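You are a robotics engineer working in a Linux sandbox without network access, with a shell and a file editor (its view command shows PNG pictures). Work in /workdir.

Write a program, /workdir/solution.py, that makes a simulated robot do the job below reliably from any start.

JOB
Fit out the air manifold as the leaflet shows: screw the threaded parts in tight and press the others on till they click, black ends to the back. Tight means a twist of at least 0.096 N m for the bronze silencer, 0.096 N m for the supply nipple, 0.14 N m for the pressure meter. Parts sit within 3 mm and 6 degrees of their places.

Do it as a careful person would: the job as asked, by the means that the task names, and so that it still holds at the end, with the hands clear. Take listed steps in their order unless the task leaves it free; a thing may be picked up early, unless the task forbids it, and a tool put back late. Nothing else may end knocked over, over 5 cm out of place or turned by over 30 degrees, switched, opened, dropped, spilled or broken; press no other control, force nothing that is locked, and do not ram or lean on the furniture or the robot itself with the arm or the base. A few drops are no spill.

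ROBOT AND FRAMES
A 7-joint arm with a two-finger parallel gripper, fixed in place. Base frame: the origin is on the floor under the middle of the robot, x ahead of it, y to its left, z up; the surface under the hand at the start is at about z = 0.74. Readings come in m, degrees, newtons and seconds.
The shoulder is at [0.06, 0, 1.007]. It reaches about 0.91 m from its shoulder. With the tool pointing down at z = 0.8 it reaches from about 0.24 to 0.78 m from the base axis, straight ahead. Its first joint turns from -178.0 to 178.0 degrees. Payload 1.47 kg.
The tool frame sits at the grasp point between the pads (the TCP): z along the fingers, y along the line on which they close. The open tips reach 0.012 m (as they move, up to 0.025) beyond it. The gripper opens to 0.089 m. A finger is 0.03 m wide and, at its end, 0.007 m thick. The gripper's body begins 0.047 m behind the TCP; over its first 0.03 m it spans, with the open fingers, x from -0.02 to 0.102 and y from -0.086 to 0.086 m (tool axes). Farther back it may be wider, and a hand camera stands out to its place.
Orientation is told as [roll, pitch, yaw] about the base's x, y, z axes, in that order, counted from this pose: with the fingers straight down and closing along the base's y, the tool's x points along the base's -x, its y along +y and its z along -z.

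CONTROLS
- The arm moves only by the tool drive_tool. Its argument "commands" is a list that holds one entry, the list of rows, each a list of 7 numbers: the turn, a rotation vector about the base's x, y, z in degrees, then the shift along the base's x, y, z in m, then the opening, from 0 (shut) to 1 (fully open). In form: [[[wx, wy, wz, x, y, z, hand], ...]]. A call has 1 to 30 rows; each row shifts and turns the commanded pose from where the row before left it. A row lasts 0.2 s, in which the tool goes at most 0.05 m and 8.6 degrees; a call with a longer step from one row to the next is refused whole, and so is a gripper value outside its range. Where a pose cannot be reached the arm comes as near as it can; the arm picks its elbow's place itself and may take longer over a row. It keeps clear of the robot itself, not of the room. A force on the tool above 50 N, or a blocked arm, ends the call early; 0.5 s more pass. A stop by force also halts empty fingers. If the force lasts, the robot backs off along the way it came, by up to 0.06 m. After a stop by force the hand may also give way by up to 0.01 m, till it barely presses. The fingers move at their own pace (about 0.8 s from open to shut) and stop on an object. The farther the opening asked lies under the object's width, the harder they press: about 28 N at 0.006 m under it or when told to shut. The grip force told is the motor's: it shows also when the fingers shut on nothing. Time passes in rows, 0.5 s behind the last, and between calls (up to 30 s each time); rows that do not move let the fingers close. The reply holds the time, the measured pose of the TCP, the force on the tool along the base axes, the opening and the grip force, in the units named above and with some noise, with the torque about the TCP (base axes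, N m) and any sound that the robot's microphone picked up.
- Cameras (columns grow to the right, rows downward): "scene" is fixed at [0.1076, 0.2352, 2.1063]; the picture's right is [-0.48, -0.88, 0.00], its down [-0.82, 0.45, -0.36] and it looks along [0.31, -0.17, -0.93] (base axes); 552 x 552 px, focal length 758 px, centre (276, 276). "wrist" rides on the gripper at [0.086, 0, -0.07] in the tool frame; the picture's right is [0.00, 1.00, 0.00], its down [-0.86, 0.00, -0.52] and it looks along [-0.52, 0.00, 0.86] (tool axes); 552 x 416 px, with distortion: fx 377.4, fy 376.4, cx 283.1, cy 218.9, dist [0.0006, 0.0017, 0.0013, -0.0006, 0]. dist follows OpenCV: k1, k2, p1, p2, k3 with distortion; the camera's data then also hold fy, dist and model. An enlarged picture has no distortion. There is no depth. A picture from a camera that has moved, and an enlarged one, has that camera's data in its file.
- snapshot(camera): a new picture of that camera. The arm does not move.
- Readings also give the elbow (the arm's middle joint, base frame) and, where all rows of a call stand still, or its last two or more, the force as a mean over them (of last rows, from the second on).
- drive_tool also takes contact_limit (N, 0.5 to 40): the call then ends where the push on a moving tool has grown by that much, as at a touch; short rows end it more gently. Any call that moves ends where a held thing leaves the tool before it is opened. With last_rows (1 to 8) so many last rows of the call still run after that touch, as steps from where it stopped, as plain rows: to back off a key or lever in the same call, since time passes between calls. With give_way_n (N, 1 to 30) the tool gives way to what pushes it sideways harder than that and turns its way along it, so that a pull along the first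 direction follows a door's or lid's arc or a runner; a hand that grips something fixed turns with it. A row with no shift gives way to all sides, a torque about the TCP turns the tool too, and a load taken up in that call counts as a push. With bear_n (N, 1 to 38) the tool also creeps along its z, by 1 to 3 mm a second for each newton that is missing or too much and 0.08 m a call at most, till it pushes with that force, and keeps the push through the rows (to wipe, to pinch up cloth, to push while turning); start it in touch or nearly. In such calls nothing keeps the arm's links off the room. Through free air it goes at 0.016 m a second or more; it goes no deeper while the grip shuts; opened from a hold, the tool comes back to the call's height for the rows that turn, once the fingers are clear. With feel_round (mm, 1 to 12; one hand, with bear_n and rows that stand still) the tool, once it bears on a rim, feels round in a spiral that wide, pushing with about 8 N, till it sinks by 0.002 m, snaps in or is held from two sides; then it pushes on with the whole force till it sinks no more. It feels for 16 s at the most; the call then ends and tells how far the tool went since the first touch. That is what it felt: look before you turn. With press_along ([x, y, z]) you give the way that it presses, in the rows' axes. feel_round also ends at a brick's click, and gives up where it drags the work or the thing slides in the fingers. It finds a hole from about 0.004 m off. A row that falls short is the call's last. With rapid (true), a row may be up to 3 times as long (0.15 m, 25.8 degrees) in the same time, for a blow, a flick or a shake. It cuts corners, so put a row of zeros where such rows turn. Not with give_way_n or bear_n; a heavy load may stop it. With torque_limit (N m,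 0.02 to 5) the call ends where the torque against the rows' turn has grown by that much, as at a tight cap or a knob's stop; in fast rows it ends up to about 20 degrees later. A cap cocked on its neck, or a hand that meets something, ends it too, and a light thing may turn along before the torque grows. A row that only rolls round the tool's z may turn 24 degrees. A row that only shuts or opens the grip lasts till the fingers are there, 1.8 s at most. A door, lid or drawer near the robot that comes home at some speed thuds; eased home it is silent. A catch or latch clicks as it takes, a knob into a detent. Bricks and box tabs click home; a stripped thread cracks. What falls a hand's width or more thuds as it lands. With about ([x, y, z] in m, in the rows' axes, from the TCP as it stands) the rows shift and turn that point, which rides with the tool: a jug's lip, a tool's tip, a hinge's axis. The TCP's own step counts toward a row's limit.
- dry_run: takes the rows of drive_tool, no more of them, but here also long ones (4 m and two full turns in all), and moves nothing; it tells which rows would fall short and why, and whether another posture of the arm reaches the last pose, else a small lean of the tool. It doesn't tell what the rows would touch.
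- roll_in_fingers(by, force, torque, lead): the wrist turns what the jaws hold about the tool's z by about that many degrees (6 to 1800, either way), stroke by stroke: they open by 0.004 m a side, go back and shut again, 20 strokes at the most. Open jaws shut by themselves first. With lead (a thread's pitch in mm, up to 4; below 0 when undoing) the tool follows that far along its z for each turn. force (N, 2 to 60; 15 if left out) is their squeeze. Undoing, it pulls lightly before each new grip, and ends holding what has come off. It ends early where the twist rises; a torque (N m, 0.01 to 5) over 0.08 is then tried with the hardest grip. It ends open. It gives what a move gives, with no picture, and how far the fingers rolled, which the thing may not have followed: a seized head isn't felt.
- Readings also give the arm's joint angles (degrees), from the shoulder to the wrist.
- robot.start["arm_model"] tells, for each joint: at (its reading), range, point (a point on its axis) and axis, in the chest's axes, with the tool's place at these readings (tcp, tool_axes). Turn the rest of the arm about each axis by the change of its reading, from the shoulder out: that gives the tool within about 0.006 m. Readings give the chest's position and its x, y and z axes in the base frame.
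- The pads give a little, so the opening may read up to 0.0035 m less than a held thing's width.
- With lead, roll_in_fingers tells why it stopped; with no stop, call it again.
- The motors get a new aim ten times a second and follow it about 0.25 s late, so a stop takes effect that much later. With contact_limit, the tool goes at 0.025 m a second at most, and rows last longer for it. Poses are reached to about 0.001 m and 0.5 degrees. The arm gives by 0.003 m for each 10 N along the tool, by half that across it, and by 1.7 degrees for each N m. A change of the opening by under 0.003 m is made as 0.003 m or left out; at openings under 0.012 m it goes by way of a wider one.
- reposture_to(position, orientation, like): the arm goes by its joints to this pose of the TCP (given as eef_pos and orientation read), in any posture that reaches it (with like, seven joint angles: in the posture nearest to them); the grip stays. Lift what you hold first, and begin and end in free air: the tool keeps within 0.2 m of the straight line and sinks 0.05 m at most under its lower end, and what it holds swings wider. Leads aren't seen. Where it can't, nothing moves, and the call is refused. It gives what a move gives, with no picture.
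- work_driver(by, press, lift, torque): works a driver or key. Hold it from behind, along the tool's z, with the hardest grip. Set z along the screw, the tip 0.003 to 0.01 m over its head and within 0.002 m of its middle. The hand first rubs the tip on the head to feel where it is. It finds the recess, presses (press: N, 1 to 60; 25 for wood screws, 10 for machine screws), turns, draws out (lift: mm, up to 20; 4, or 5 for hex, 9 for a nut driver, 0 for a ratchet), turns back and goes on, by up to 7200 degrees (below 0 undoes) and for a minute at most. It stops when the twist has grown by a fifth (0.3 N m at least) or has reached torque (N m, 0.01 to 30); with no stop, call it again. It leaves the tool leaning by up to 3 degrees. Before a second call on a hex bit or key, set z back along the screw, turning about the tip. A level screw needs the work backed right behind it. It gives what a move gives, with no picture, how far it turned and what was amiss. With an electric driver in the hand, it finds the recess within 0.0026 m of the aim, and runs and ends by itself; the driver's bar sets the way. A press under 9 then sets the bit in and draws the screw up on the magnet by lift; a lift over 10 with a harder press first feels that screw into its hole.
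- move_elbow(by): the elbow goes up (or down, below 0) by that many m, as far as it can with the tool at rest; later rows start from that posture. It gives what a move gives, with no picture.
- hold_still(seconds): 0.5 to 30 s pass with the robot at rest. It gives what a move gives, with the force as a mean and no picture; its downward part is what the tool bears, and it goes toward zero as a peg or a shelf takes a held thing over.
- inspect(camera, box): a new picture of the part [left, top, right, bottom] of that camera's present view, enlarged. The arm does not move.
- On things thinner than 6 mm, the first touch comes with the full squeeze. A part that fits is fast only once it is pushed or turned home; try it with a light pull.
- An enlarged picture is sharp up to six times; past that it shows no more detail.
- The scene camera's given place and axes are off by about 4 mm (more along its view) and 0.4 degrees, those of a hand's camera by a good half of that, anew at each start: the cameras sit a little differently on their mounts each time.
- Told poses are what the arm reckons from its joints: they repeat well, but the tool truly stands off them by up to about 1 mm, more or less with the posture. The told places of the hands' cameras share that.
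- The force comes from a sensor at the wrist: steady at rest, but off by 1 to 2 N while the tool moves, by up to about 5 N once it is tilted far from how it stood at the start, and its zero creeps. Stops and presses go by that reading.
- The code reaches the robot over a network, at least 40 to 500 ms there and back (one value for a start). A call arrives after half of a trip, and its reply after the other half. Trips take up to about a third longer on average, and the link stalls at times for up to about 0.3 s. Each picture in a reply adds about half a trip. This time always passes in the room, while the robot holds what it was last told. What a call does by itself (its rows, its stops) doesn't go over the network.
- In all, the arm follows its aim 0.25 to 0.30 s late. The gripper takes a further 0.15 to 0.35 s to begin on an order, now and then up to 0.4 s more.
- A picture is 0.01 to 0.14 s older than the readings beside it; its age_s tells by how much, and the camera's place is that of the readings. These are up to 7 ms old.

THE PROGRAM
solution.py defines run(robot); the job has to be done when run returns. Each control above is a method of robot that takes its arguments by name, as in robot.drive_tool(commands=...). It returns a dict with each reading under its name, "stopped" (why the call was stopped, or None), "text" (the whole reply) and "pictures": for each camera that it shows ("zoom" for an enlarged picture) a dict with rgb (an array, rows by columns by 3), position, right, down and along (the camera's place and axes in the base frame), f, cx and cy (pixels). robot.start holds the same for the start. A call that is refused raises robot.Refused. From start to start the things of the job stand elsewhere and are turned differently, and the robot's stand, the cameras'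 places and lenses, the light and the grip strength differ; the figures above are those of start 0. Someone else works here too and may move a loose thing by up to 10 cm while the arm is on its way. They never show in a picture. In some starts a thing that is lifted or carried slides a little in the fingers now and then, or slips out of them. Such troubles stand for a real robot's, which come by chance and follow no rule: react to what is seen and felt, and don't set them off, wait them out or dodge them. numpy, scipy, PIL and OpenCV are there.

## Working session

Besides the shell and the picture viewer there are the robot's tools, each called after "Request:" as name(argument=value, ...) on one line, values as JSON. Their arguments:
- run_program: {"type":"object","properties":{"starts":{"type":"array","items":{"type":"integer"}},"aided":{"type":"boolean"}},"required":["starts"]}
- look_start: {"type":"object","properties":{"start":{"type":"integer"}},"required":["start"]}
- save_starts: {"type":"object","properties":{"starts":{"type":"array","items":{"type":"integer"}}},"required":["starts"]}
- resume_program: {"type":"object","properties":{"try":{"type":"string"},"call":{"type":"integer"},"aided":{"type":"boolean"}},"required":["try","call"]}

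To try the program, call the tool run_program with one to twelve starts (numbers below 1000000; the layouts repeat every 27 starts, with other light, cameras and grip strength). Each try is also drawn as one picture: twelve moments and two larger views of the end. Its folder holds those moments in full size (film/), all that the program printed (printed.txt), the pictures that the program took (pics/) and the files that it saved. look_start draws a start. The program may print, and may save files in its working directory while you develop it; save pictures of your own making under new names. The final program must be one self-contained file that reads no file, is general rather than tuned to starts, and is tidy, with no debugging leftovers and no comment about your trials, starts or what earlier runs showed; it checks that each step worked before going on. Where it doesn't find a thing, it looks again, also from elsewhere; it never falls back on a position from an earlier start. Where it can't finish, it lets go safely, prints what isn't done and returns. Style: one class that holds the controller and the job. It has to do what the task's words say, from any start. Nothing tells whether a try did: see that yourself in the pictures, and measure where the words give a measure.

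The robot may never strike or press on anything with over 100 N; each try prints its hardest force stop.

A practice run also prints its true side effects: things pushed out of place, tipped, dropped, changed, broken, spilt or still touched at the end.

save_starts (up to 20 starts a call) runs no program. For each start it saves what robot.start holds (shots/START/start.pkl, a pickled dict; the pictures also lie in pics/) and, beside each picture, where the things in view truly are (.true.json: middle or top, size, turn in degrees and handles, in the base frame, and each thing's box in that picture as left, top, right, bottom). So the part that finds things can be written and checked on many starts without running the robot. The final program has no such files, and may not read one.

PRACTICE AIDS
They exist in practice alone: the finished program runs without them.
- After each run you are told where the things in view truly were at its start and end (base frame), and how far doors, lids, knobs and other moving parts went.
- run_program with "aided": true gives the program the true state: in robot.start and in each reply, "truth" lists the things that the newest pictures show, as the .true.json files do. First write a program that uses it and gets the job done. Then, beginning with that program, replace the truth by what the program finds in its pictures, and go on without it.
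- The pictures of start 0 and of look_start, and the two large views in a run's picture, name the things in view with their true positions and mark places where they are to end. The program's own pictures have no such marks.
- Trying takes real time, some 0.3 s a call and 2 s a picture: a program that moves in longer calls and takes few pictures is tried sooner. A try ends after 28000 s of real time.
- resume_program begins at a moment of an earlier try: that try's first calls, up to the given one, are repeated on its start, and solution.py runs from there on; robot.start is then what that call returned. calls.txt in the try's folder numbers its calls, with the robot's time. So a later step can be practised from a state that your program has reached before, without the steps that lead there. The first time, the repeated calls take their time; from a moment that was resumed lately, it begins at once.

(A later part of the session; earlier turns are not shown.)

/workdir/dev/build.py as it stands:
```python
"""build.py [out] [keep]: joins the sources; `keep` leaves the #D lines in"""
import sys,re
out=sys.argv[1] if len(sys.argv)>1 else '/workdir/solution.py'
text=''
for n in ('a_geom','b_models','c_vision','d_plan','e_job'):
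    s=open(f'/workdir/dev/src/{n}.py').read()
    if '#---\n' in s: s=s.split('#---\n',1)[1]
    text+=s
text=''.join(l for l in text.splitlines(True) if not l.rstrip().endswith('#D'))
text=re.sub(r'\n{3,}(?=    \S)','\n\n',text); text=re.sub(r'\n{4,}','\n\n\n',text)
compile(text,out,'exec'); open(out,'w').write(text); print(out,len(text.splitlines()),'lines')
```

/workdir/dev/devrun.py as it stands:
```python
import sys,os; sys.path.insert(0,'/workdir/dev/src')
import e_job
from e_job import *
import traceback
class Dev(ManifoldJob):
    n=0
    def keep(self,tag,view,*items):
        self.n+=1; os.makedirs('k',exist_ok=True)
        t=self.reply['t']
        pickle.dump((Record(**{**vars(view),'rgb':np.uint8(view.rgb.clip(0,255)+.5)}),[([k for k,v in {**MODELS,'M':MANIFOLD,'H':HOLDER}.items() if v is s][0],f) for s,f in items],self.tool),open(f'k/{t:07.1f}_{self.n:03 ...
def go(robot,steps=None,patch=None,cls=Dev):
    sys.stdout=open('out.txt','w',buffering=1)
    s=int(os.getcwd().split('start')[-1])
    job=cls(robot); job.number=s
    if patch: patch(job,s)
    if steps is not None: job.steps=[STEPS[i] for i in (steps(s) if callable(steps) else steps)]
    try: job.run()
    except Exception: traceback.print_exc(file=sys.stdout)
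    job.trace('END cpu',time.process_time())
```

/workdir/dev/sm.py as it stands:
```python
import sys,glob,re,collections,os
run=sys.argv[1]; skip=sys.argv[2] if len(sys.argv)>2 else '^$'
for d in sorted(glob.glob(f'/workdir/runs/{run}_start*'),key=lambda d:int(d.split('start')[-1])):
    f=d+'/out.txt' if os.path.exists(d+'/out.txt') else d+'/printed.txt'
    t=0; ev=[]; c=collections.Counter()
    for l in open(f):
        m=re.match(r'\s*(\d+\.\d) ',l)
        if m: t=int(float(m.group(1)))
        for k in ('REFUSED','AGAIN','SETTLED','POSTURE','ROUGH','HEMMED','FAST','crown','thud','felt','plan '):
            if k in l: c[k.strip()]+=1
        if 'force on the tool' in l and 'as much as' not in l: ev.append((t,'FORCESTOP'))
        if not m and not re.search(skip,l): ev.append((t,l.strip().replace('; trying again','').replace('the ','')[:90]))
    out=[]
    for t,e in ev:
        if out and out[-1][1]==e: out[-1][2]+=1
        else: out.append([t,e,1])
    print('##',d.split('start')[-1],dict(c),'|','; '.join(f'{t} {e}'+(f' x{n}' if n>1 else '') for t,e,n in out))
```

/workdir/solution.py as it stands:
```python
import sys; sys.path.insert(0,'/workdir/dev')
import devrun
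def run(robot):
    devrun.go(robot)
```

Request:
run_program(starts=[3,4,5,6,7,8,11,18,19,20,21,22], aided=true)

```text
start 3: the program ran to its end; ended at 1626 s after 782 calls; force stops 0; side effects: none; picture: runs/018_start3/film.png
truly, at the start (base frame, m): red solenoid valve middle [0.497, 0.188, 0.752], turned -8.0 degrees; green solenoid valve middle [0.428, 0.334, 0.752], turned -36.0 degrees; blue solenoid valve middle [0.478, 0.529, 0.752], turned 52.0 degrees; blanking plate middle [0.61, 0.327, 0.749], turned 125.0 degrees; hose fitting middle [0.545, -0.157, 0.748], turned -26.0 degrees; hose fitting middle [0.483, -0.019, 0.748], turned -151.0 degrees; hose fitting middle [0.405, -0.184, 0.748], turned 48.0 degrees; port stopper middle [0.719, -0.305, 0.748], turned -98.0 degrees; bronze silencer middle [0.39, -0.112, 0.749], turned -50.0 degrees; bronze silencer middle [0.647, -0.095, 0.749], turned -24.0 degrees; supply nipple middle [0.758, -0.097, 0.75], turned -32.0 degrees; pressure meter middle [0.729, 0.007, 0.759], turned -97.0 degrees; regulator cap middle [0.721, 0.227, 0.752], turned 76.0 degrees
truly, at the end (base frame, m): red solenoid valve middle [0.635, 0.163, 0.801], turned -90.0 degrees; green solenoid valve middle [0.635, 0.121, 0.801], turned -90.0 degrees; blue solenoid valve middle [0.635, 0.079, 0.801], turned -90.0 degrees; blanking plate middle [0.635, 0.037, 0.785], turned -90.0 degrees; hose fitting middle [0.577, 0.163, 0.782], turned -93.0 degrees; hose fitting middle [0.577, 0.079, 0.782], turned -47.0 degrees; hose fitting middle [0.577, 0.121, 0.782], turned 63.0 degrees; port stopper middle [0.577, 0.037, 0.78], turned 45.0 degrees; bronze silencer middle [0.578, -0.01, 0.79], turned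 75.0 degrees; bronze silencer middle [0.652, -0.01, 0.79], turned -116.0 degrees; supply nipple middle [0.615, -0.041, 0.789], turned 75.0 degrees; pressure meter middle [0.585, 0.222, 0.786], turned -69.0 degrees; regulator cap middle [0.648, 0.22, 0.788], turned 83.0 degrees; valve block leaflet middle [0.903, 0.115, 0.873], turned -89.0 degrees

start 4: the program ran to its end; ended at 1530 s after 786 calls; force stops 0; side effects: none; picture: runs/018_start4/film.png
truly, at the start (base frame, m): red solenoid valve middle [0.386, 0.106, 0.752], turned 43.0 degrees; green solenoid valve middle [0.656, 0.481, 0.752], turned 18.0 degrees; blue solenoid valve middle [0.322, 0.319, 0.752], turned -162.0 degrees; blanking plate middle [0.504, 0.291, 0.749], turned 135.0 degrees; hose fitting middle [0.664, -0.266, 0.748], turned -51.0 degrees; hose fitting middle [0.641, -0.034, 0.748], turned -24.0 degrees; hose fitting middle [0.436, 0.028, 0.748], turned 142.0 degrees; port stopper middle [0.408, -0.421, 0.748], turned -124.0 degrees; bronze silencer middle [0.694, 0.139, 0.749], turned 122.0 degrees; bronze silencer middle [0.706, -0.028, 0.749], turned 64.0 degrees; supply nipple middle [0.599, -0.414, 0.75], turned 134.0 degrees; pressure meter middle [0.51, -0.141, 0.759], turned 30.0 degrees; regulator cap middle [0.439, 0.424, 0.752], turned 54.0 degrees; valve block leaflet middle [0.849, 0.069, 0.873], turned -86.0 degrees
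truly, at the end (base frame, m): red solenoid valve middle [0.585, 0.113, 0.801], turned -90.0 degrees; green solenoid valve middle [0.585, 0.071, 0.801], turned -90.0 degrees; blue solenoid valve middle [0.585, 0.029, 0.801], turned -90.0 degrees; blanking plate middle [0.585, -0.013, 0.785], turned -90.0 degrees; hose fitting middle [0.527, 0.071, 0.782], turned 63.0 degrees; hose fitting middle [0.527, 0.113, 0.782], turned 34.0 degrees; hose fitting middle [0.527, 0.029, 0.782], turned -96.0 degrees; port stopper middle [0.527, -0.013, 0.78], turned -49.0 degrees; bronze silencer middle [0.602, -0.06, 0.79], turned -108.0 degrees; bronze silencer middle [0.528, -0.06, 0.79], turned -120.0 degrees; supply nipple middle [0.565, -0.091, 0.789], turned 75.0 degrees; pressure meter middle [0.535, 0.172, 0.786], turned 68.0 degrees; regulator cap middle [0.598, 0.17, 0.788], turned 34.0 degrees; valve block leaflet middle [0.849, 0.069, 0.873], turned -86.0 degrees

start 5: the program ran to its end; ended at 1733 s after 830 calls; force stops 0; side effects: none; picture: runs/018_start5/film.png
truly, at the start (base frame, m): red solenoid valve middle [0.565, 0.311, 0.752], turned -178.0 degrees; green solenoid valve middle [0.804, 0.398, 0.752], turned 130.0 degrees; blue solenoid valve middle [0.337, 0.382, 0.752], turned -135.0 degrees; blanking plate middle [0.648, 0.346, 0.749], turned -179.0 degrees; hose fitting middle [0.489, 0.088, 0.748], turned 124.0 degrees; hose fitting middle [0.672, -0.095, 0.748], turned 149.0 degrees; hose fitting middle [0.658, -0.227, 0.748], turned -156.0 degrees; port stopper middle [0.647, -0.304, 0.748], turned 54.0 degrees; bronze silencer middle [0.748, -0.376, 0.749], turned 119.0 degrees; bronze silencer middle [0.568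, -0.396, 0.749], turned -121.0 degrees; supply nipple middle [0.772, -0.256, 0.75], turned -97.0 degrees; pressure meter middle [0.452, -0.3, 0.759], turned -59.0 degrees; regulator cap middle [0.605, 0.446, 0.752], turned -64.0 degrees
truly, at the end (base frame, m): red solenoid valve middle [0.585, 0.113, 0.801], turned -90.0 degrees; green solenoid valve middle [0.585, 0.071, 0.801], turned -90.0 degrees; blue solenoid valve middle [0.585, 0.029, 0.801], turned -90.0 degrees; blanking plate middle [0.585, -0.013, 0.785], turned -90.0 degrees; hose fitting middle [0.527, 0.029, 0.782], turned -47.0 degrees; hose fitting middle [0.527, 0.071, 0.782], turned 19.0 degrees; hose fitting middle [0.527, 0.113, 0.782], turned 133.0 degrees; port stopper middle [0.527, -0.013, 0.78], turned 15.0 degrees; bronze silencer middle [0.528, -0.06, 0.79], turned -75.0 degrees; bronze silencer middle [0.602, -0.06, 0.79], turned 75.0 degrees; supply nipple middle [0.565, -0.091, 0.789], turned -61.0 degrees; pressure meter middle [0.535, 0.172, 0.786], turned -3.0 degrees; regulator cap middle [0.598, 0.17, 0.788], turned -103.0 degrees; valve block leaflet middle [0.821, 0.012, 0.873], turned -91.0 degrees

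start 6: the program ran to its end; ended at 1873 s after 1045 calls; force stops 0; side effects: none; picture: runs/018_start6/film.png
truly, at the start (base frame, m): red solenoid valve middle [0.42, 0.413, 0.752], turned -101.0 degrees; green solenoid valve middle [0.496, 0.184, 0.752], turned -16.0 degrees; blue solenoid valve middle [0.381, 0.22, 0.752], turned 5.0 degrees; blanking plate middle [0.727, 0.076, 0.749], turned -153.0 degrees; hose fitting middle [0.724, 0.006, 0.748], turned -137.0 degrees; hose fitting middle [0.546, -0.432, 0.748], turned -158.0 degrees; hose fitting middle [0.718, -0.047, 0.748], turned 139.0 degrees; port stopper middle [0.52, -0.352, 0.748], turned 116.0 degrees; bronze silencer middle [0.536, 0.054, 0.749], turned -56.0 degrees; bronze silencer middle [0.714, -0.125, 0.749], turned 99.0 degrees; supply nipple middle [0.475, -0.217, 0.75], turned 109.0 degrees; pressure meter middle [0.756, -0.388, 0.759], turned -149.0 degrees; regulator cap middle [0.684, 0.41, 0.752], turned -168.0 degrees
truly, at the end (base frame, m): red solenoid valve middle [0.635, 0.113, 0.801], turned -90.0 degrees; green solenoid valve middle [0.635, 0.071, 0.801], turned -90.0 degrees; blue solenoid valve middle [0.635, 0.029, 0.801], turned -90.0 degrees; blanking plate middle [0.635, -0.013, 0.785], turned -90.0 degrees; hose fitting middle [0.577, 0.029, 0.782], turned -105.0 degrees; hose fitting middle [0.577, 0.071, 0.782], turned -58.0 degrees; hose fitting middle [0.577, 0.113, 0.782], turned -134.0 degrees; port stopper middle [0.577, -0.013, 0.78], turned 72.0 degrees; bronze silencer middle [0.652, -0.06, 0.79], turned -117.0 degrees; bronze silencer middle [0.579, -0.119, 0.754], turned -98.0 degrees; supply nipple middle [0.615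, -0.091, 0.789], turned -75.0 degrees; pressure meter middle [0.585, 0.172, 0.786], turned 26.0 degrees; regulator cap middle [0.648, 0.17, 0.788], turned -79.0 degrees; valve block leaflet middle [0.884, 0.037, 0.873], turned -93.0 degrees

start 7: the program ran to its end; ended at 1641 s after 787 calls; force stops 0; side effects: none; picture: runs/018_start7/film.png
truly, at the start (base frame, m): red solenoid valve middle [0.504, 0.353, 0.752], turned -164.0 degrees; green solenoid valve middle [0.46, 0.2, 0.752], turned -125.0 degrees; blue solenoid valve middle [0.614, 0.42, 0.752], turned -32.0 degrees; blanking plate middle [0.513, 0.453, 0.749], turned 112.0 degrees; hose fitting middle [0.729, -0.1, 0.748], turned -78.0 degrees; hose fitting middle [0.477, -0.142, 0.748], turned 65.0 degrees; hose fitting middle [0.818, -0.227, 0.748], turned 107.0 degrees; port stopper middle [0.405, -0.258, 0.748], turned -155.0 degrees; bronze silencer middle [0.709, -0.174, 0.749], turned -169.0 degrees; bronze silencer middle [0.481, -0.05, 0.749], turned 104.0 degrees; supply nipple middle [0.592, -0.393, 0.75], turned -35.0 degrees; pressure meter middle [0.696, -0.343, 0.759], turned 116.0 degrees; regulator cap middle [0.727, 0.168, 0.752], turned -139.0 degrees
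truly, at the end (base frame, m): red solenoid valve middle [0.635, 0.113, 0.801], turned -90.0 degrees; green solenoid valve middle [0.635, 0.071, 0.801], turned -90.0 degrees; blue solenoid valve middle [0.635, 0.029, 0.801], turned -90.0 degrees; blanking plate middle [0.635, -0.013, 0.785], turned -90.0 degrees; hose fitting middle [0.577, 0.029, 0.782], turned -24.0 degrees; hose fitting middle [0.577, 0.113, 0.782], turned -75.0 degrees; hose fitting middle [0.577, 0.071, 0.782], turned 15.0 degrees; port stopper middle [0.577, -0.013, 0.78], turned -50.0 degrees; bronze silencer middle [0.578, -0.06, 0.79], turned -135.0 degrees; bronze silencer middle [0.652, -0.06, 0.79], turned -104.0 degrees; supply nipple middle [0.615, -0.091, 0.789], turned -116.0 degrees; pressure meter middle [0.585, 0.172, 0.786], turned 150.0 degrees; regulator cap middle [0.648, 0.17, 0.788], turned -138.0 degrees; valve block leaflet middle [0.908, 0.036, 0.873], turned -95.0 degrees

start 8: the program ran to its end; ended at 2107 s after 1016 calls; force stops 0; side effects: none; picture: runs/018_start8/film.png
truly, at the start (base frame, m): red solenoid valve middle [0.718, 0.219, 0.752], turned -35.0 degrees; green solenoid valve middle [0.798, 0.359, 0.752], turned 172.0 degrees; blue solenoid valve middle [0.726, 0.446, 0.752], turned -170.0 degrees; blanking plate middle [0.492, 0.147, 0.749], turned 9.0 degrees; hose fitting middle [0.699, -0.183, 0.748], turned -53.0 degrees; hose fitting middle [0.571, -0.386, 0.748], turned -74.0 degrees; hose fitting middle [0.642, -0.245, 0.763], turned 112.0 degrees; port stopper middle [0.702, -0.377, 0.748], turned 164.0 degrees; bronze silencer middle [0.816, -0.255, 0.749], turned -147.0 degrees; bronze silencer middle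 [0.731, 0.069, 0.749], turned 77.0 degrees; supply nipple middle [0.372, -0.075, 0.75], turned -167.0 degrees; pressure meter middle [0.464, -0.281, 0.759], turned 131.0 degrees; regulator cap middle [0.634, 0.365, 0.752], turned 40.0 degrees
truly, at the end (base frame, m): red solenoid valve middle [0.635, 0.113, 0.801], turned -90.0 degrees; green solenoid valve middle [0.635, 0.071, 0.801], turned -90.0 degrees; blue solenoid valve middle [0.635, 0.029, 0.801], turned -90.0 degrees; blanking plate middle [0.635, -0.013, 0.785], turned -90.0 degrees; hose fitting middle [0.577, 0.071, 0.782], turned 70.0 degrees; hose fitting middle [0.577, 0.029, 0.782], turned -47.0 degrees; hose fitting middle [0.577, 0.113, 0.782], turned -173.0 degrees; port stopper middle [0.577, -0.013, 0.78], turned -55.0 degrees; bronze silencer middle [0.652, -0.06, 0.79], turned 75.0 degrees; bronze silencer middle [0.578, -0.06, 0.79], turned -121.0 degrees; supply nipple middle [0.615, -0.091, 0.789], turned 76.0 degrees; regulator cap middle [0.648, 0.17, 0.788], turned 15.0 degrees; valve block leaflet middle [0.871, 0.064, 0.873], turned -89.0 degrees

start 11: the program ran to its end; ended at 1838 s after 837 calls; force stops 0; side effects: none; picture: runs/018_start11/film.png
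truly, at the start (base frame, m): red solenoid valve middle [0.602, 0.286, 0.752], turned 176.0 degrees; green solenoid valve middle [0.369, 0.284, 0.752], turned -172.0 degrees; blue solenoid valve middle [0.535, 0.508, 0.752], turned -78.0 degrees; blanking plate middle [0.836, 0.285, 0.749], turned -110.0 degrees; hose fitting middle [0.468, -0.091, 0.748], turned 54.0 degrees; hose fitting middle [0.453, -0.241, 0.748], turned 151.0 degrees; hose fitting middle [0.735, -0.196, 0.748], turned -70.0 degrees; port stopper middle [0.546, -0.137, 0.748], turned 127.0 degrees; bronze silencer middle [0.55, -0.362, 0.749], turned -54.0 degrees; bronze silencer middle [0.742, -0.125, 0.749], turned 20.0 degrees; supply nipple middle [0.604, -0.143, 0.75], turned -74.0 degrees; pressure meter middle [0.455, -0.179, 0.759], turned -30.0 degrees; regulator cap middle [0.714, 0.168, 0.752], turned -115.0 degrees
truly, at the end (base frame, m): red solenoid valve middle [0.635, 0.113, 0.801], turned -90.0 degrees; green solenoid valve middle [0.635, 0.071, 0.801], turned -90.0 degrees; blue solenoid valve middle [0.635, 0.029, 0.801], turned -90.0 degrees; blanking plate middle [0.635, -0.013, 0.785], turned -90.0 degrees; hose fitting middle [0.577, 0.113, 0.782], turned -61.0 degrees; hose fitting middle [0.577, 0.029, 0.782], turned -56.0 degrees; hose fitting middle [0.577, 0.071, 0.782], turned 0.0 degrees; port stopper middle [0.577, -0.013, 0.78], turned -100.0 degrees; bronze silencer middle [0.652, -0.06, 0.79], turned -135.0 degrees; bronze silencer middle [0.578, -0.06, 0.79], turned -119.0 degrees; supply nipple middle [0.615, -0.091, 0.789], turned 75.0 degrees; pressure meter middle [0.585, 0.172, 0.786], turned -137.0 degrees; regulator cap middle [0.648, 0.17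, 0.788], turned -105.0 degrees; valve block leaflet middle [0.9, 0.025, 0.873], turned -86.0 degrees

start 18: the program ran to its end; ended at 1710 s after 822 calls; force stops 0; side effects: none; picture: runs/018_start18/film.png
truly, at the start (base frame, m): red solenoid valve middle [0.667, 0.169, 0.752], turned 155.0 degrees; green solenoid valve middle [0.423, 0.181, 0.752], turned 91.0 degrees; blue solenoid valve middle [0.442, 0.359, 0.752], turned 88.0 degrees; blanking plate middle [0.605, 0.427, 0.749], turned -149.0 degrees; hose fitting middle [0.459, -0.119, 0.748], turned 14.0 degrees; hose fitting middle [0.436, -0.194, 0.748], turned 89.0 degrees; hose fitting middle [0.371, -0.273, 0.748], turned 1.0 degrees; port stopper middle [0.686, -0.337, 0.748], turned -59.0 degrees; bronze silencer middle [0.705, -0.259, 0.749], turned 99.0 degrees; bronze silencer middle [0.676, -0.128, 0.749], turned -114.0 degrees; supply nipple middle [0.518, -0.107, 0.75], turned -99.0 degrees; pressure meter middle [0.675, -0.02, 0.759], turned -101.0 degrees; regulator cap middle [0.606, 0.329, 0.752], turned -75.0 degrees
truly, at the end (base frame, m): red solenoid valve middle [0.585, 0.163, 0.801], turned -90.0 degrees; green solenoid valve middle [0.585, 0.121, 0.801], turned -90.0 degrees; blue solenoid valve middle [0.585, 0.079, 0.801], turned -90.0 degrees; blanking plate middle [0.585, 0.037, 0.785], turned -90.0 degrees; hose fitting middle [0.527, 0.121, 0.782], turned 28.0 degrees; hose fitting middle [0.527, 0.079, 0.782], turned 19.0 degrees; hose fitting middle [0.527, 0.163, 0.782], turned 24.0 degrees; port stopper middle [0.527, 0.037, 0.78], turned -54.0 degrees; bronze silencer middle [0.528, -0.01, 0.79], turned -45.0 degrees;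 supply nipple middle [0.565, -0.041, 0.789], turned 31.0 degrees; pressure meter middle [0.535, 0.222, 0.786], turned 141.0 degrees; regulator cap middle [0.598, 0.22, 0.788], turned -66.0 degrees; valve block leaflet middle [0.839, 0.107, 0.873], turned -84.0 degrees

start 19: the program ran to its end; ended at 1859 s after 909 calls; force stops 0; side effects: none; picture: runs/018_start19/film.png
truly, at the start (base frame, m): red solenoid valve middle [0.592, 0.486, 0.752], turned -34.0 degrees; green solenoid valve middle [0.377, 0.127, 0.752], turned -105.0 degrees; blue solenoid valve middle [0.678, 0.39, 0.752], turned -176.0 degrees; blanking plate middle [0.455, 0.214, 0.749], turned -94.0 degrees; hose fitting middle [0.359, -0.095, 0.748], turned 57.0 degrees; hose fitting middle [0.682, -0.415, 0.748], turned -72.0 degrees; hose fitting middle [0.68, -0.233, 0.748], turned 97.0 degrees; port stopper middle [0.48, -0.332, 0.748], turned 102.0 degrees; bronze silencer middle [0.742, -0.2, 0.749], turned -63.0 degrees; bronze silencer middle [0.446, 0.066, 0.749], turned 120.0 degrees; supply nipple middle [0.658, -0.3, 0.75], turned -8.0 degrees; pressure meter middle [0.392, -0.238, 0.759], turned -163.0 degrees; regulator cap middle [0.446, 0.283, 0.752], turned -29.0 degrees
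truly, at the end (base frame, m): red solenoid valve middle [0.585, 0.163, 0.801], turned -90.0 degrees; green solenoid valve middle [0.585, 0.121, 0.801], turned -90.0 degrees; blue solenoid valve middle [0.585, 0.079, 0.801], turned -90.0 degrees; blanking plate middle [0.585, 0.037, 0.785], turned -90.0 degrees; hose fitting middle [0.527, 0.079, 0.782], turned 21.0 degrees; hose fitting middle [0.527, 0.121, 0.782], turned -11.0 degrees; hose fitting middle [0.527, 0.163, 0.782], turned -48.0 degrees; port stopper middle [0.527, 0.037, 0.78], turned -18.0 degrees; bronze silencer middle [0.528, -0.01, 0.79], turned -162.0 degrees; supply nipple middle [0.565, -0.041, 0.789], turned 76.0 degrees; pressure meter middle [0.535, 0.222, 0.786], turned -94.0 degrees; regulator cap middle [0.598, 0.22, 0.788], turned -51.0 degrees; valve block leaflet middle [0.816, 0.08, 0.873], turned -93.0 degrees

start 20: the program ran to its end; ended at 1605 s after 789 calls; force stops 0; side effects: none; picture: runs/018_start20/film.png
truly, at the start (base frame, m): red solenoid valve middle [0.609, 0.362, 0.752], turned -80.0 degrees; green solenoid valve middle [0.516, 0.227, 0.752], turned -142.0 degrees; blue solenoid valve middle [0.644, 0.249, 0.752], turned 138.0 degrees; blanking plate middle [0.504, 0.054, 0.749], turned 168.0 degrees; hose fitting middle [0.62, -0.437, 0.748], turned 38.0 degrees; hose fitting middle [0.543, -0.071, 0.748], turned -48.0 degrees; hose fitting middle [0.692, -0.249, 0.763], turned -44.0 degrees; port stopper middle [0.498, -0.109, 0.748], turned -91.0 degrees; bronze silencer middle [0.703, -0.479, 0.749], turned -179.0 degrees; bronze silencer middle [0.766, -0.087, 0.749], turned 164.0 degrees; supply nipple middle [0.57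, -0.361, 0.75], turned 137.0 degrees; pressure meter middle [0.742, -0.26, 0.759], turned -107.0 degrees; regulator cap middle [0.796, 0.358, 0.752], turned 144.0 degrees
truly, at the end (base frame, m): red solenoid valve middle [0.685, 0.063, 0.801], turned -90.0 degrees; green solenoid valve middle [0.685, 0.021, 0.801], turned -90.0 degrees; blue solenoid valve middle [0.685, -0.021, 0.801], turned -90.0 degrees; blanking plate middle [0.685, -0.063, 0.785], turned -90.0 degrees; hose fitting middle [0.627, -0.021, 0.782], turned -81.0 degrees; hose fitting middle [0.627, 0.021, 0.782], turned -122.0 degrees; hose fitting middle [0.627, 0.063, 0.782], turned -40.0 degrees; port stopper middle [0.627, -0.063, 0.78], turned -58.0 degrees; bronze silencer middle [0.702, -0.11, 0.79], turned 104.0 degrees; bronze silencer middle [0.628, -0.11, 0.79], turned 89.0 degrees; supply nipple middle [0.665, -0.141, 0.789], turned -164.0 degrees; pressure meter middle [0.635, 0.122, 0.786], turned -69.0 degrees; regulator cap middle [0.698, 0.12, 0.788], turned 33.0 degrees; valve block leaflet middle [0.948, 0.03, 0.873], turned -100.0 degrees

start 21: the program ran to its end; ended at 1795 s after 914 calls; force stops 0; side effects: none; picture: runs/018_start21/film.png
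truly, at the start (base frame, m): red solenoid valve middle [0.549, 0.357, 0.752], turned -55.0 degrees; green solenoid valve middle [0.66, 0.293, 0.752], turned -120.0 degrees; blue solenoid valve middle [0.553, 0.258, 0.752], turned -4.0 degrees; blanking plate middle [0.411, 0.095, 0.749], turned -36.0 degrees; hose fitting middle [0.522, -0.083, 0.748], turned 75.0 degrees; hose fitting middle [0.791, -0.163, 0.748], turned -107.0 degrees; hose fitting middle [0.519, -0.164, 0.748], turned -8.0 degrees; port stopper middle [0.736, -0.189, 0.748], turned 18.0 degrees; bronze silencer middle [0.75, 0.155, 0.749], turned -76.0 degrees; bronze silencer middle [0.6, -0.431, 0.749], turned -162.0 degrees; supply nipple middle [0.447, -0.12, 0.75], turned 16.0 degrees; pressure meter middle [0.744, 0.023, 0.759], turned 84.0 degrees; regulator cap middle [0.788, 0.371, 0.752], turned 167.0 degrees
truly, at the end (base frame, m): red solenoid valve middle [0.635, 0.113, 0.801], turned -90.0 degrees; green solenoid valve middle [0.635, 0.071, 0.801], turned -90.0 degrees; blue solenoid valve middle [0.635, 0.029, 0.801], turned -90.0 degrees; blanking plate middle [0.635, -0.013, 0.785], turned -90.0 degrees; hose fitting middle [0.577, 0.113, 0.782], turned 66.0 degrees; hose fitting middle [0.577, 0.071, 0.782], turned 79.0 degrees; hose fitting middle [0.577, 0.029, 0.782], turned -56.0 degrees; port stopper middle [0.577, -0.013, 0.78], turned 45.0 degrees; bronze silencer middle [0.578, -0.06, 0.79], turned -103.0 degrees; bronze silencer middle [0.652, -0.06, 0.79], turned -104.0 degrees; supply nipple middle [0.615, -0.091, 0.789], turned 90.0 degrees; pressure meter middle [0.585, 0.172, 0.786], turned 149.0 degrees; regulator cap middle [0.648, 0.17, 0.788], turned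 72.0 degrees; valve block leaflet middle [0.901, 0.098, 0.873], turned -93.0 degrees

start 22: the program ran to its end; ended at 1911 s after 971 calls; force stops 0; side effects: none; picture: runs/018_start22/film.png
truly, at the start (base frame, m): red solenoid valve middle [0.383, 0.279, 0.752], turned 165.0 degrees; green solenoid valve middle [0.671, 0.128, 0.752], turned 26.0 degrees; blue solenoid valve middle [0.584, 0.288, 0.752], turned -16.0 degrees; blanking plate middle [0.481, 0.39, 0.749], turned 147.0 degrees; hose fitting middle [0.376, -0.485, 0.748], turned 60.0 degrees; hose fitting middle [0.465, -0.341, 0.748], turned -28.0 degrees; hose fitting middle [0.352, -0.283, 0.748], turned 86.0 degrees; port stopper middle [0.772, -0.313, 0.748], turned 106.0 degrees; bronze silencer middle [0.671, -0.156, 0.749], turned -114.0 degrees; supply nipple middle [0.756, -0.265, 0.75], turned 25.0 degrees; pressure meter middle [0.766, -0.484, 0.759], turned 38.0 degrees; regulator cap middle [0.419, 0.196, 0.752], turned -127.0 degrees; valve block leaflet middle [0.83, -0.003, 0.873], turned -85.0 degrees
truly, at the end (base frame, m): red solenoid valve middle [0.585, 0.013, 0.801], turned -90.0 degrees; green solenoid valve middle [0.585, -0.029, 0.801], turned -90.0 degrees; blue solenoid valve middle [0.585, -0.071, 0.801], turned -90.0 degrees; blanking plate middle [0.585, -0.113, 0.785], turned -90.0 degrees; hose fitting middle [0.527, -0.071, 0.782], turned 50.0 degrees; hose fitting middle [0.527, -0.029, 0.782], turned 87.0 degrees; hose fitting middle [0.527, 0.013, 0.782], turned -78.0 degrees; port stopper middle [0.527, -0.113, 0.78], turned -18.0 degrees; bronze silencer middle [0.602, -0.16, 0.79], turned -133.0 degrees; bronze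 silencer middle [0.528, -0.16, 0.79], turned -132.0 degrees; supply nipple middle [0.565, -0.191, 0.789], turned -167.0 degrees; pressure meter middle [0.535, 0.072, 0.786], turned 27.0 degrees; regulator cap middle [0.598, 0.07, 0.788], turned -158.0 degrees; valve block leaflet middle [0.83, -0.003, 0.873], turned -85.0 degrees
```

```bash
cd /workdir; python3 dev/sm.py 018; python3 dev/build.py tmp/v018.py
```

```text
## 3 {'plan': 29, 'REFUSED': 4, 'HEMMED': 1, 'SETTLED': 4, 'felt': 4} | 1622 all parts are fitted
## 4 {'plan': 29, 'felt': 3, 'REFUSED': 4, 'HEMMED': 1, 'POSTURE': 1, 'SETTLED': 1} | 1527 all parts are fitted
## 5 {'plan': 31, 'REFUSED': 2, 'SETTLED': 2, 'felt': 5, 'HEMMED': 1} | 1194 fitting: fitting slipped out of fingers; 1729 all parts are fitted
## 6 {'plan': 33, 'SETTLED': 3, 'REFUSED': 3, 'HEMMED': 1, 'felt': 4, 'crown': 1} | 504 silencer: silencer slipped out of fingers; 739 no silencer was found; 1650 fitting: fitting does not touch down where it should; 1749 stopper: something lies in way; 1870 not fitted: silencer
## 7 {'plan': 29, 'felt': 5, 'REFUSED': 4, 'POSTURE': 3, 'HEMMED': 1, 'SETTLED': 2} | 1637 all parts are fitted
## 8 {'plan': 37, 'SETTLED': 3, 'REFUSED': 2, 'felt': 7, 'AGAIN': 1, 'HEMMED': 1, 'POSTURE': 1} | 90 meter: meter slipped out of fingers; 139 meter: meter does not touch down where it should; 549 silencer: silencer does not touch down where it should; 1087 red: red slipped out of fingers; 1378 blue: blue slipped out of fingers; 1431 blue: blue is not where it was; 2102 all parts are fitted
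## 11 {'plan': 32, 'POSTURE': 2, 'REFUSED': 6, 'felt': 7, 'SETTLED': 3, 'HEMMED': 1} | 64 meter: meter is not where it was; 269 silencer: silencer slipped out of fingers; 1101 green: green is not where it was; 1834 all parts are fitted
## 18 {'plan': 31, 'felt': 9, 'POSTURE': 1, 'REFUSED': 3, 'HEMMED': 1, 'SETTLED': 1} | 63 meter: meter is not where it was; 480 silencer: silencer slipped out of fingers; 1706 all parts are fitted
## 19 {'plan': 33, 'REFUSED': 4, 'HEMMED': 1, 'crown': 1, 'SETTLED': 1, 'felt': 6, 'POSTURE': 1, 'ROUGH': 1} | 1155 blue: blue does not touch down where it should; 1407 fitting: fitting slipped out of fingers; 1762 stopper: fingers missed stopper; 1855 all parts are fitted
## 20 {'plan': 29, 'SETTLED': 1, 'felt': 4, 'REFUSED': 5, 'POSTURE': 2, 'crown': 1} | 1177 fitting: fitting is not where it was; 1601 all parts are fitted
## 21 {'plan': 35, 'REFUSED': 2, 'POSTURE': 1, 'HEMMED': 1, 'felt': 6, 'crown': 1, 'SETTLED': 1} | 63 meter: meter slipped out of fingers; 1791 all parts are fitted
## 22 {'plan': 36, 'SETTLED': 1, 'REFUSED': 5, 'felt': 5, 'HEMMED': 1} | 288 silencer: silencer slipped out of fingers x2; 1205 green: green slipped out of fingers; 1907 all parts are fitted
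tmp/v018.py 1574 lines
```

```bash
cd /workdir; ls; ls dev dev/src; wc -l dev/src/*.py; cat solution.py; ls runs | tail -30
```

```text
dev
pics
runs
shots
solution.py
start0
tmp
dev:
__pycache__
base.py
build.py
cal0.npy
collect.py
dbg1.py
devrun.py
exp1.py
exp2.py
exp3.py
exp4.py
fix.pkl
geo.py
kin.py
kv.py
lg.sh
lt.sh
m1.py
mkw.py
mont.py
near.pkl
p1.py
p2.py
showlog.py
sm.py
src
src_old3
src_old4
t1.py
t2.py
t3.py
t4.py
top.py
v1.py
v10.py
v11.py
v12.py
v13.py
v2.py
v3.py
v4.py
v5.py
v6.py
v7.py
v8.py
v9.py
vt.py
w2.pkl
worlds.pkl

dev/src:
__pycache__
a_geom.py
b_models.py
c_vision.py
d_plan.py
e_job.py
  214 dev/src/a_geom.py
  163 dev/src/b_models.py
  356 dev/src/c_vision.py
  178 dev/src/d_plan.py
  721 dev/src/e_job.py
 1632 total
import sys; sys.path.insert(0,'/workdir/dev')
import devrun
def run(robot):
    devrun.go(robot)
012_start26
013_start26
014_start15
014_start16
015_start16
016_start16
017_start0
017_start1
017_start10
017_start18
017_start19
017_start2
017_start20
017_start21
017_start22
017_start25
017_start5
017_start9
018_start11
018_start18
018_start19
018_start20
018_start21
018_start22
018_start3
018_start4
018_start5
018_start6
018_start7
018_start8
```

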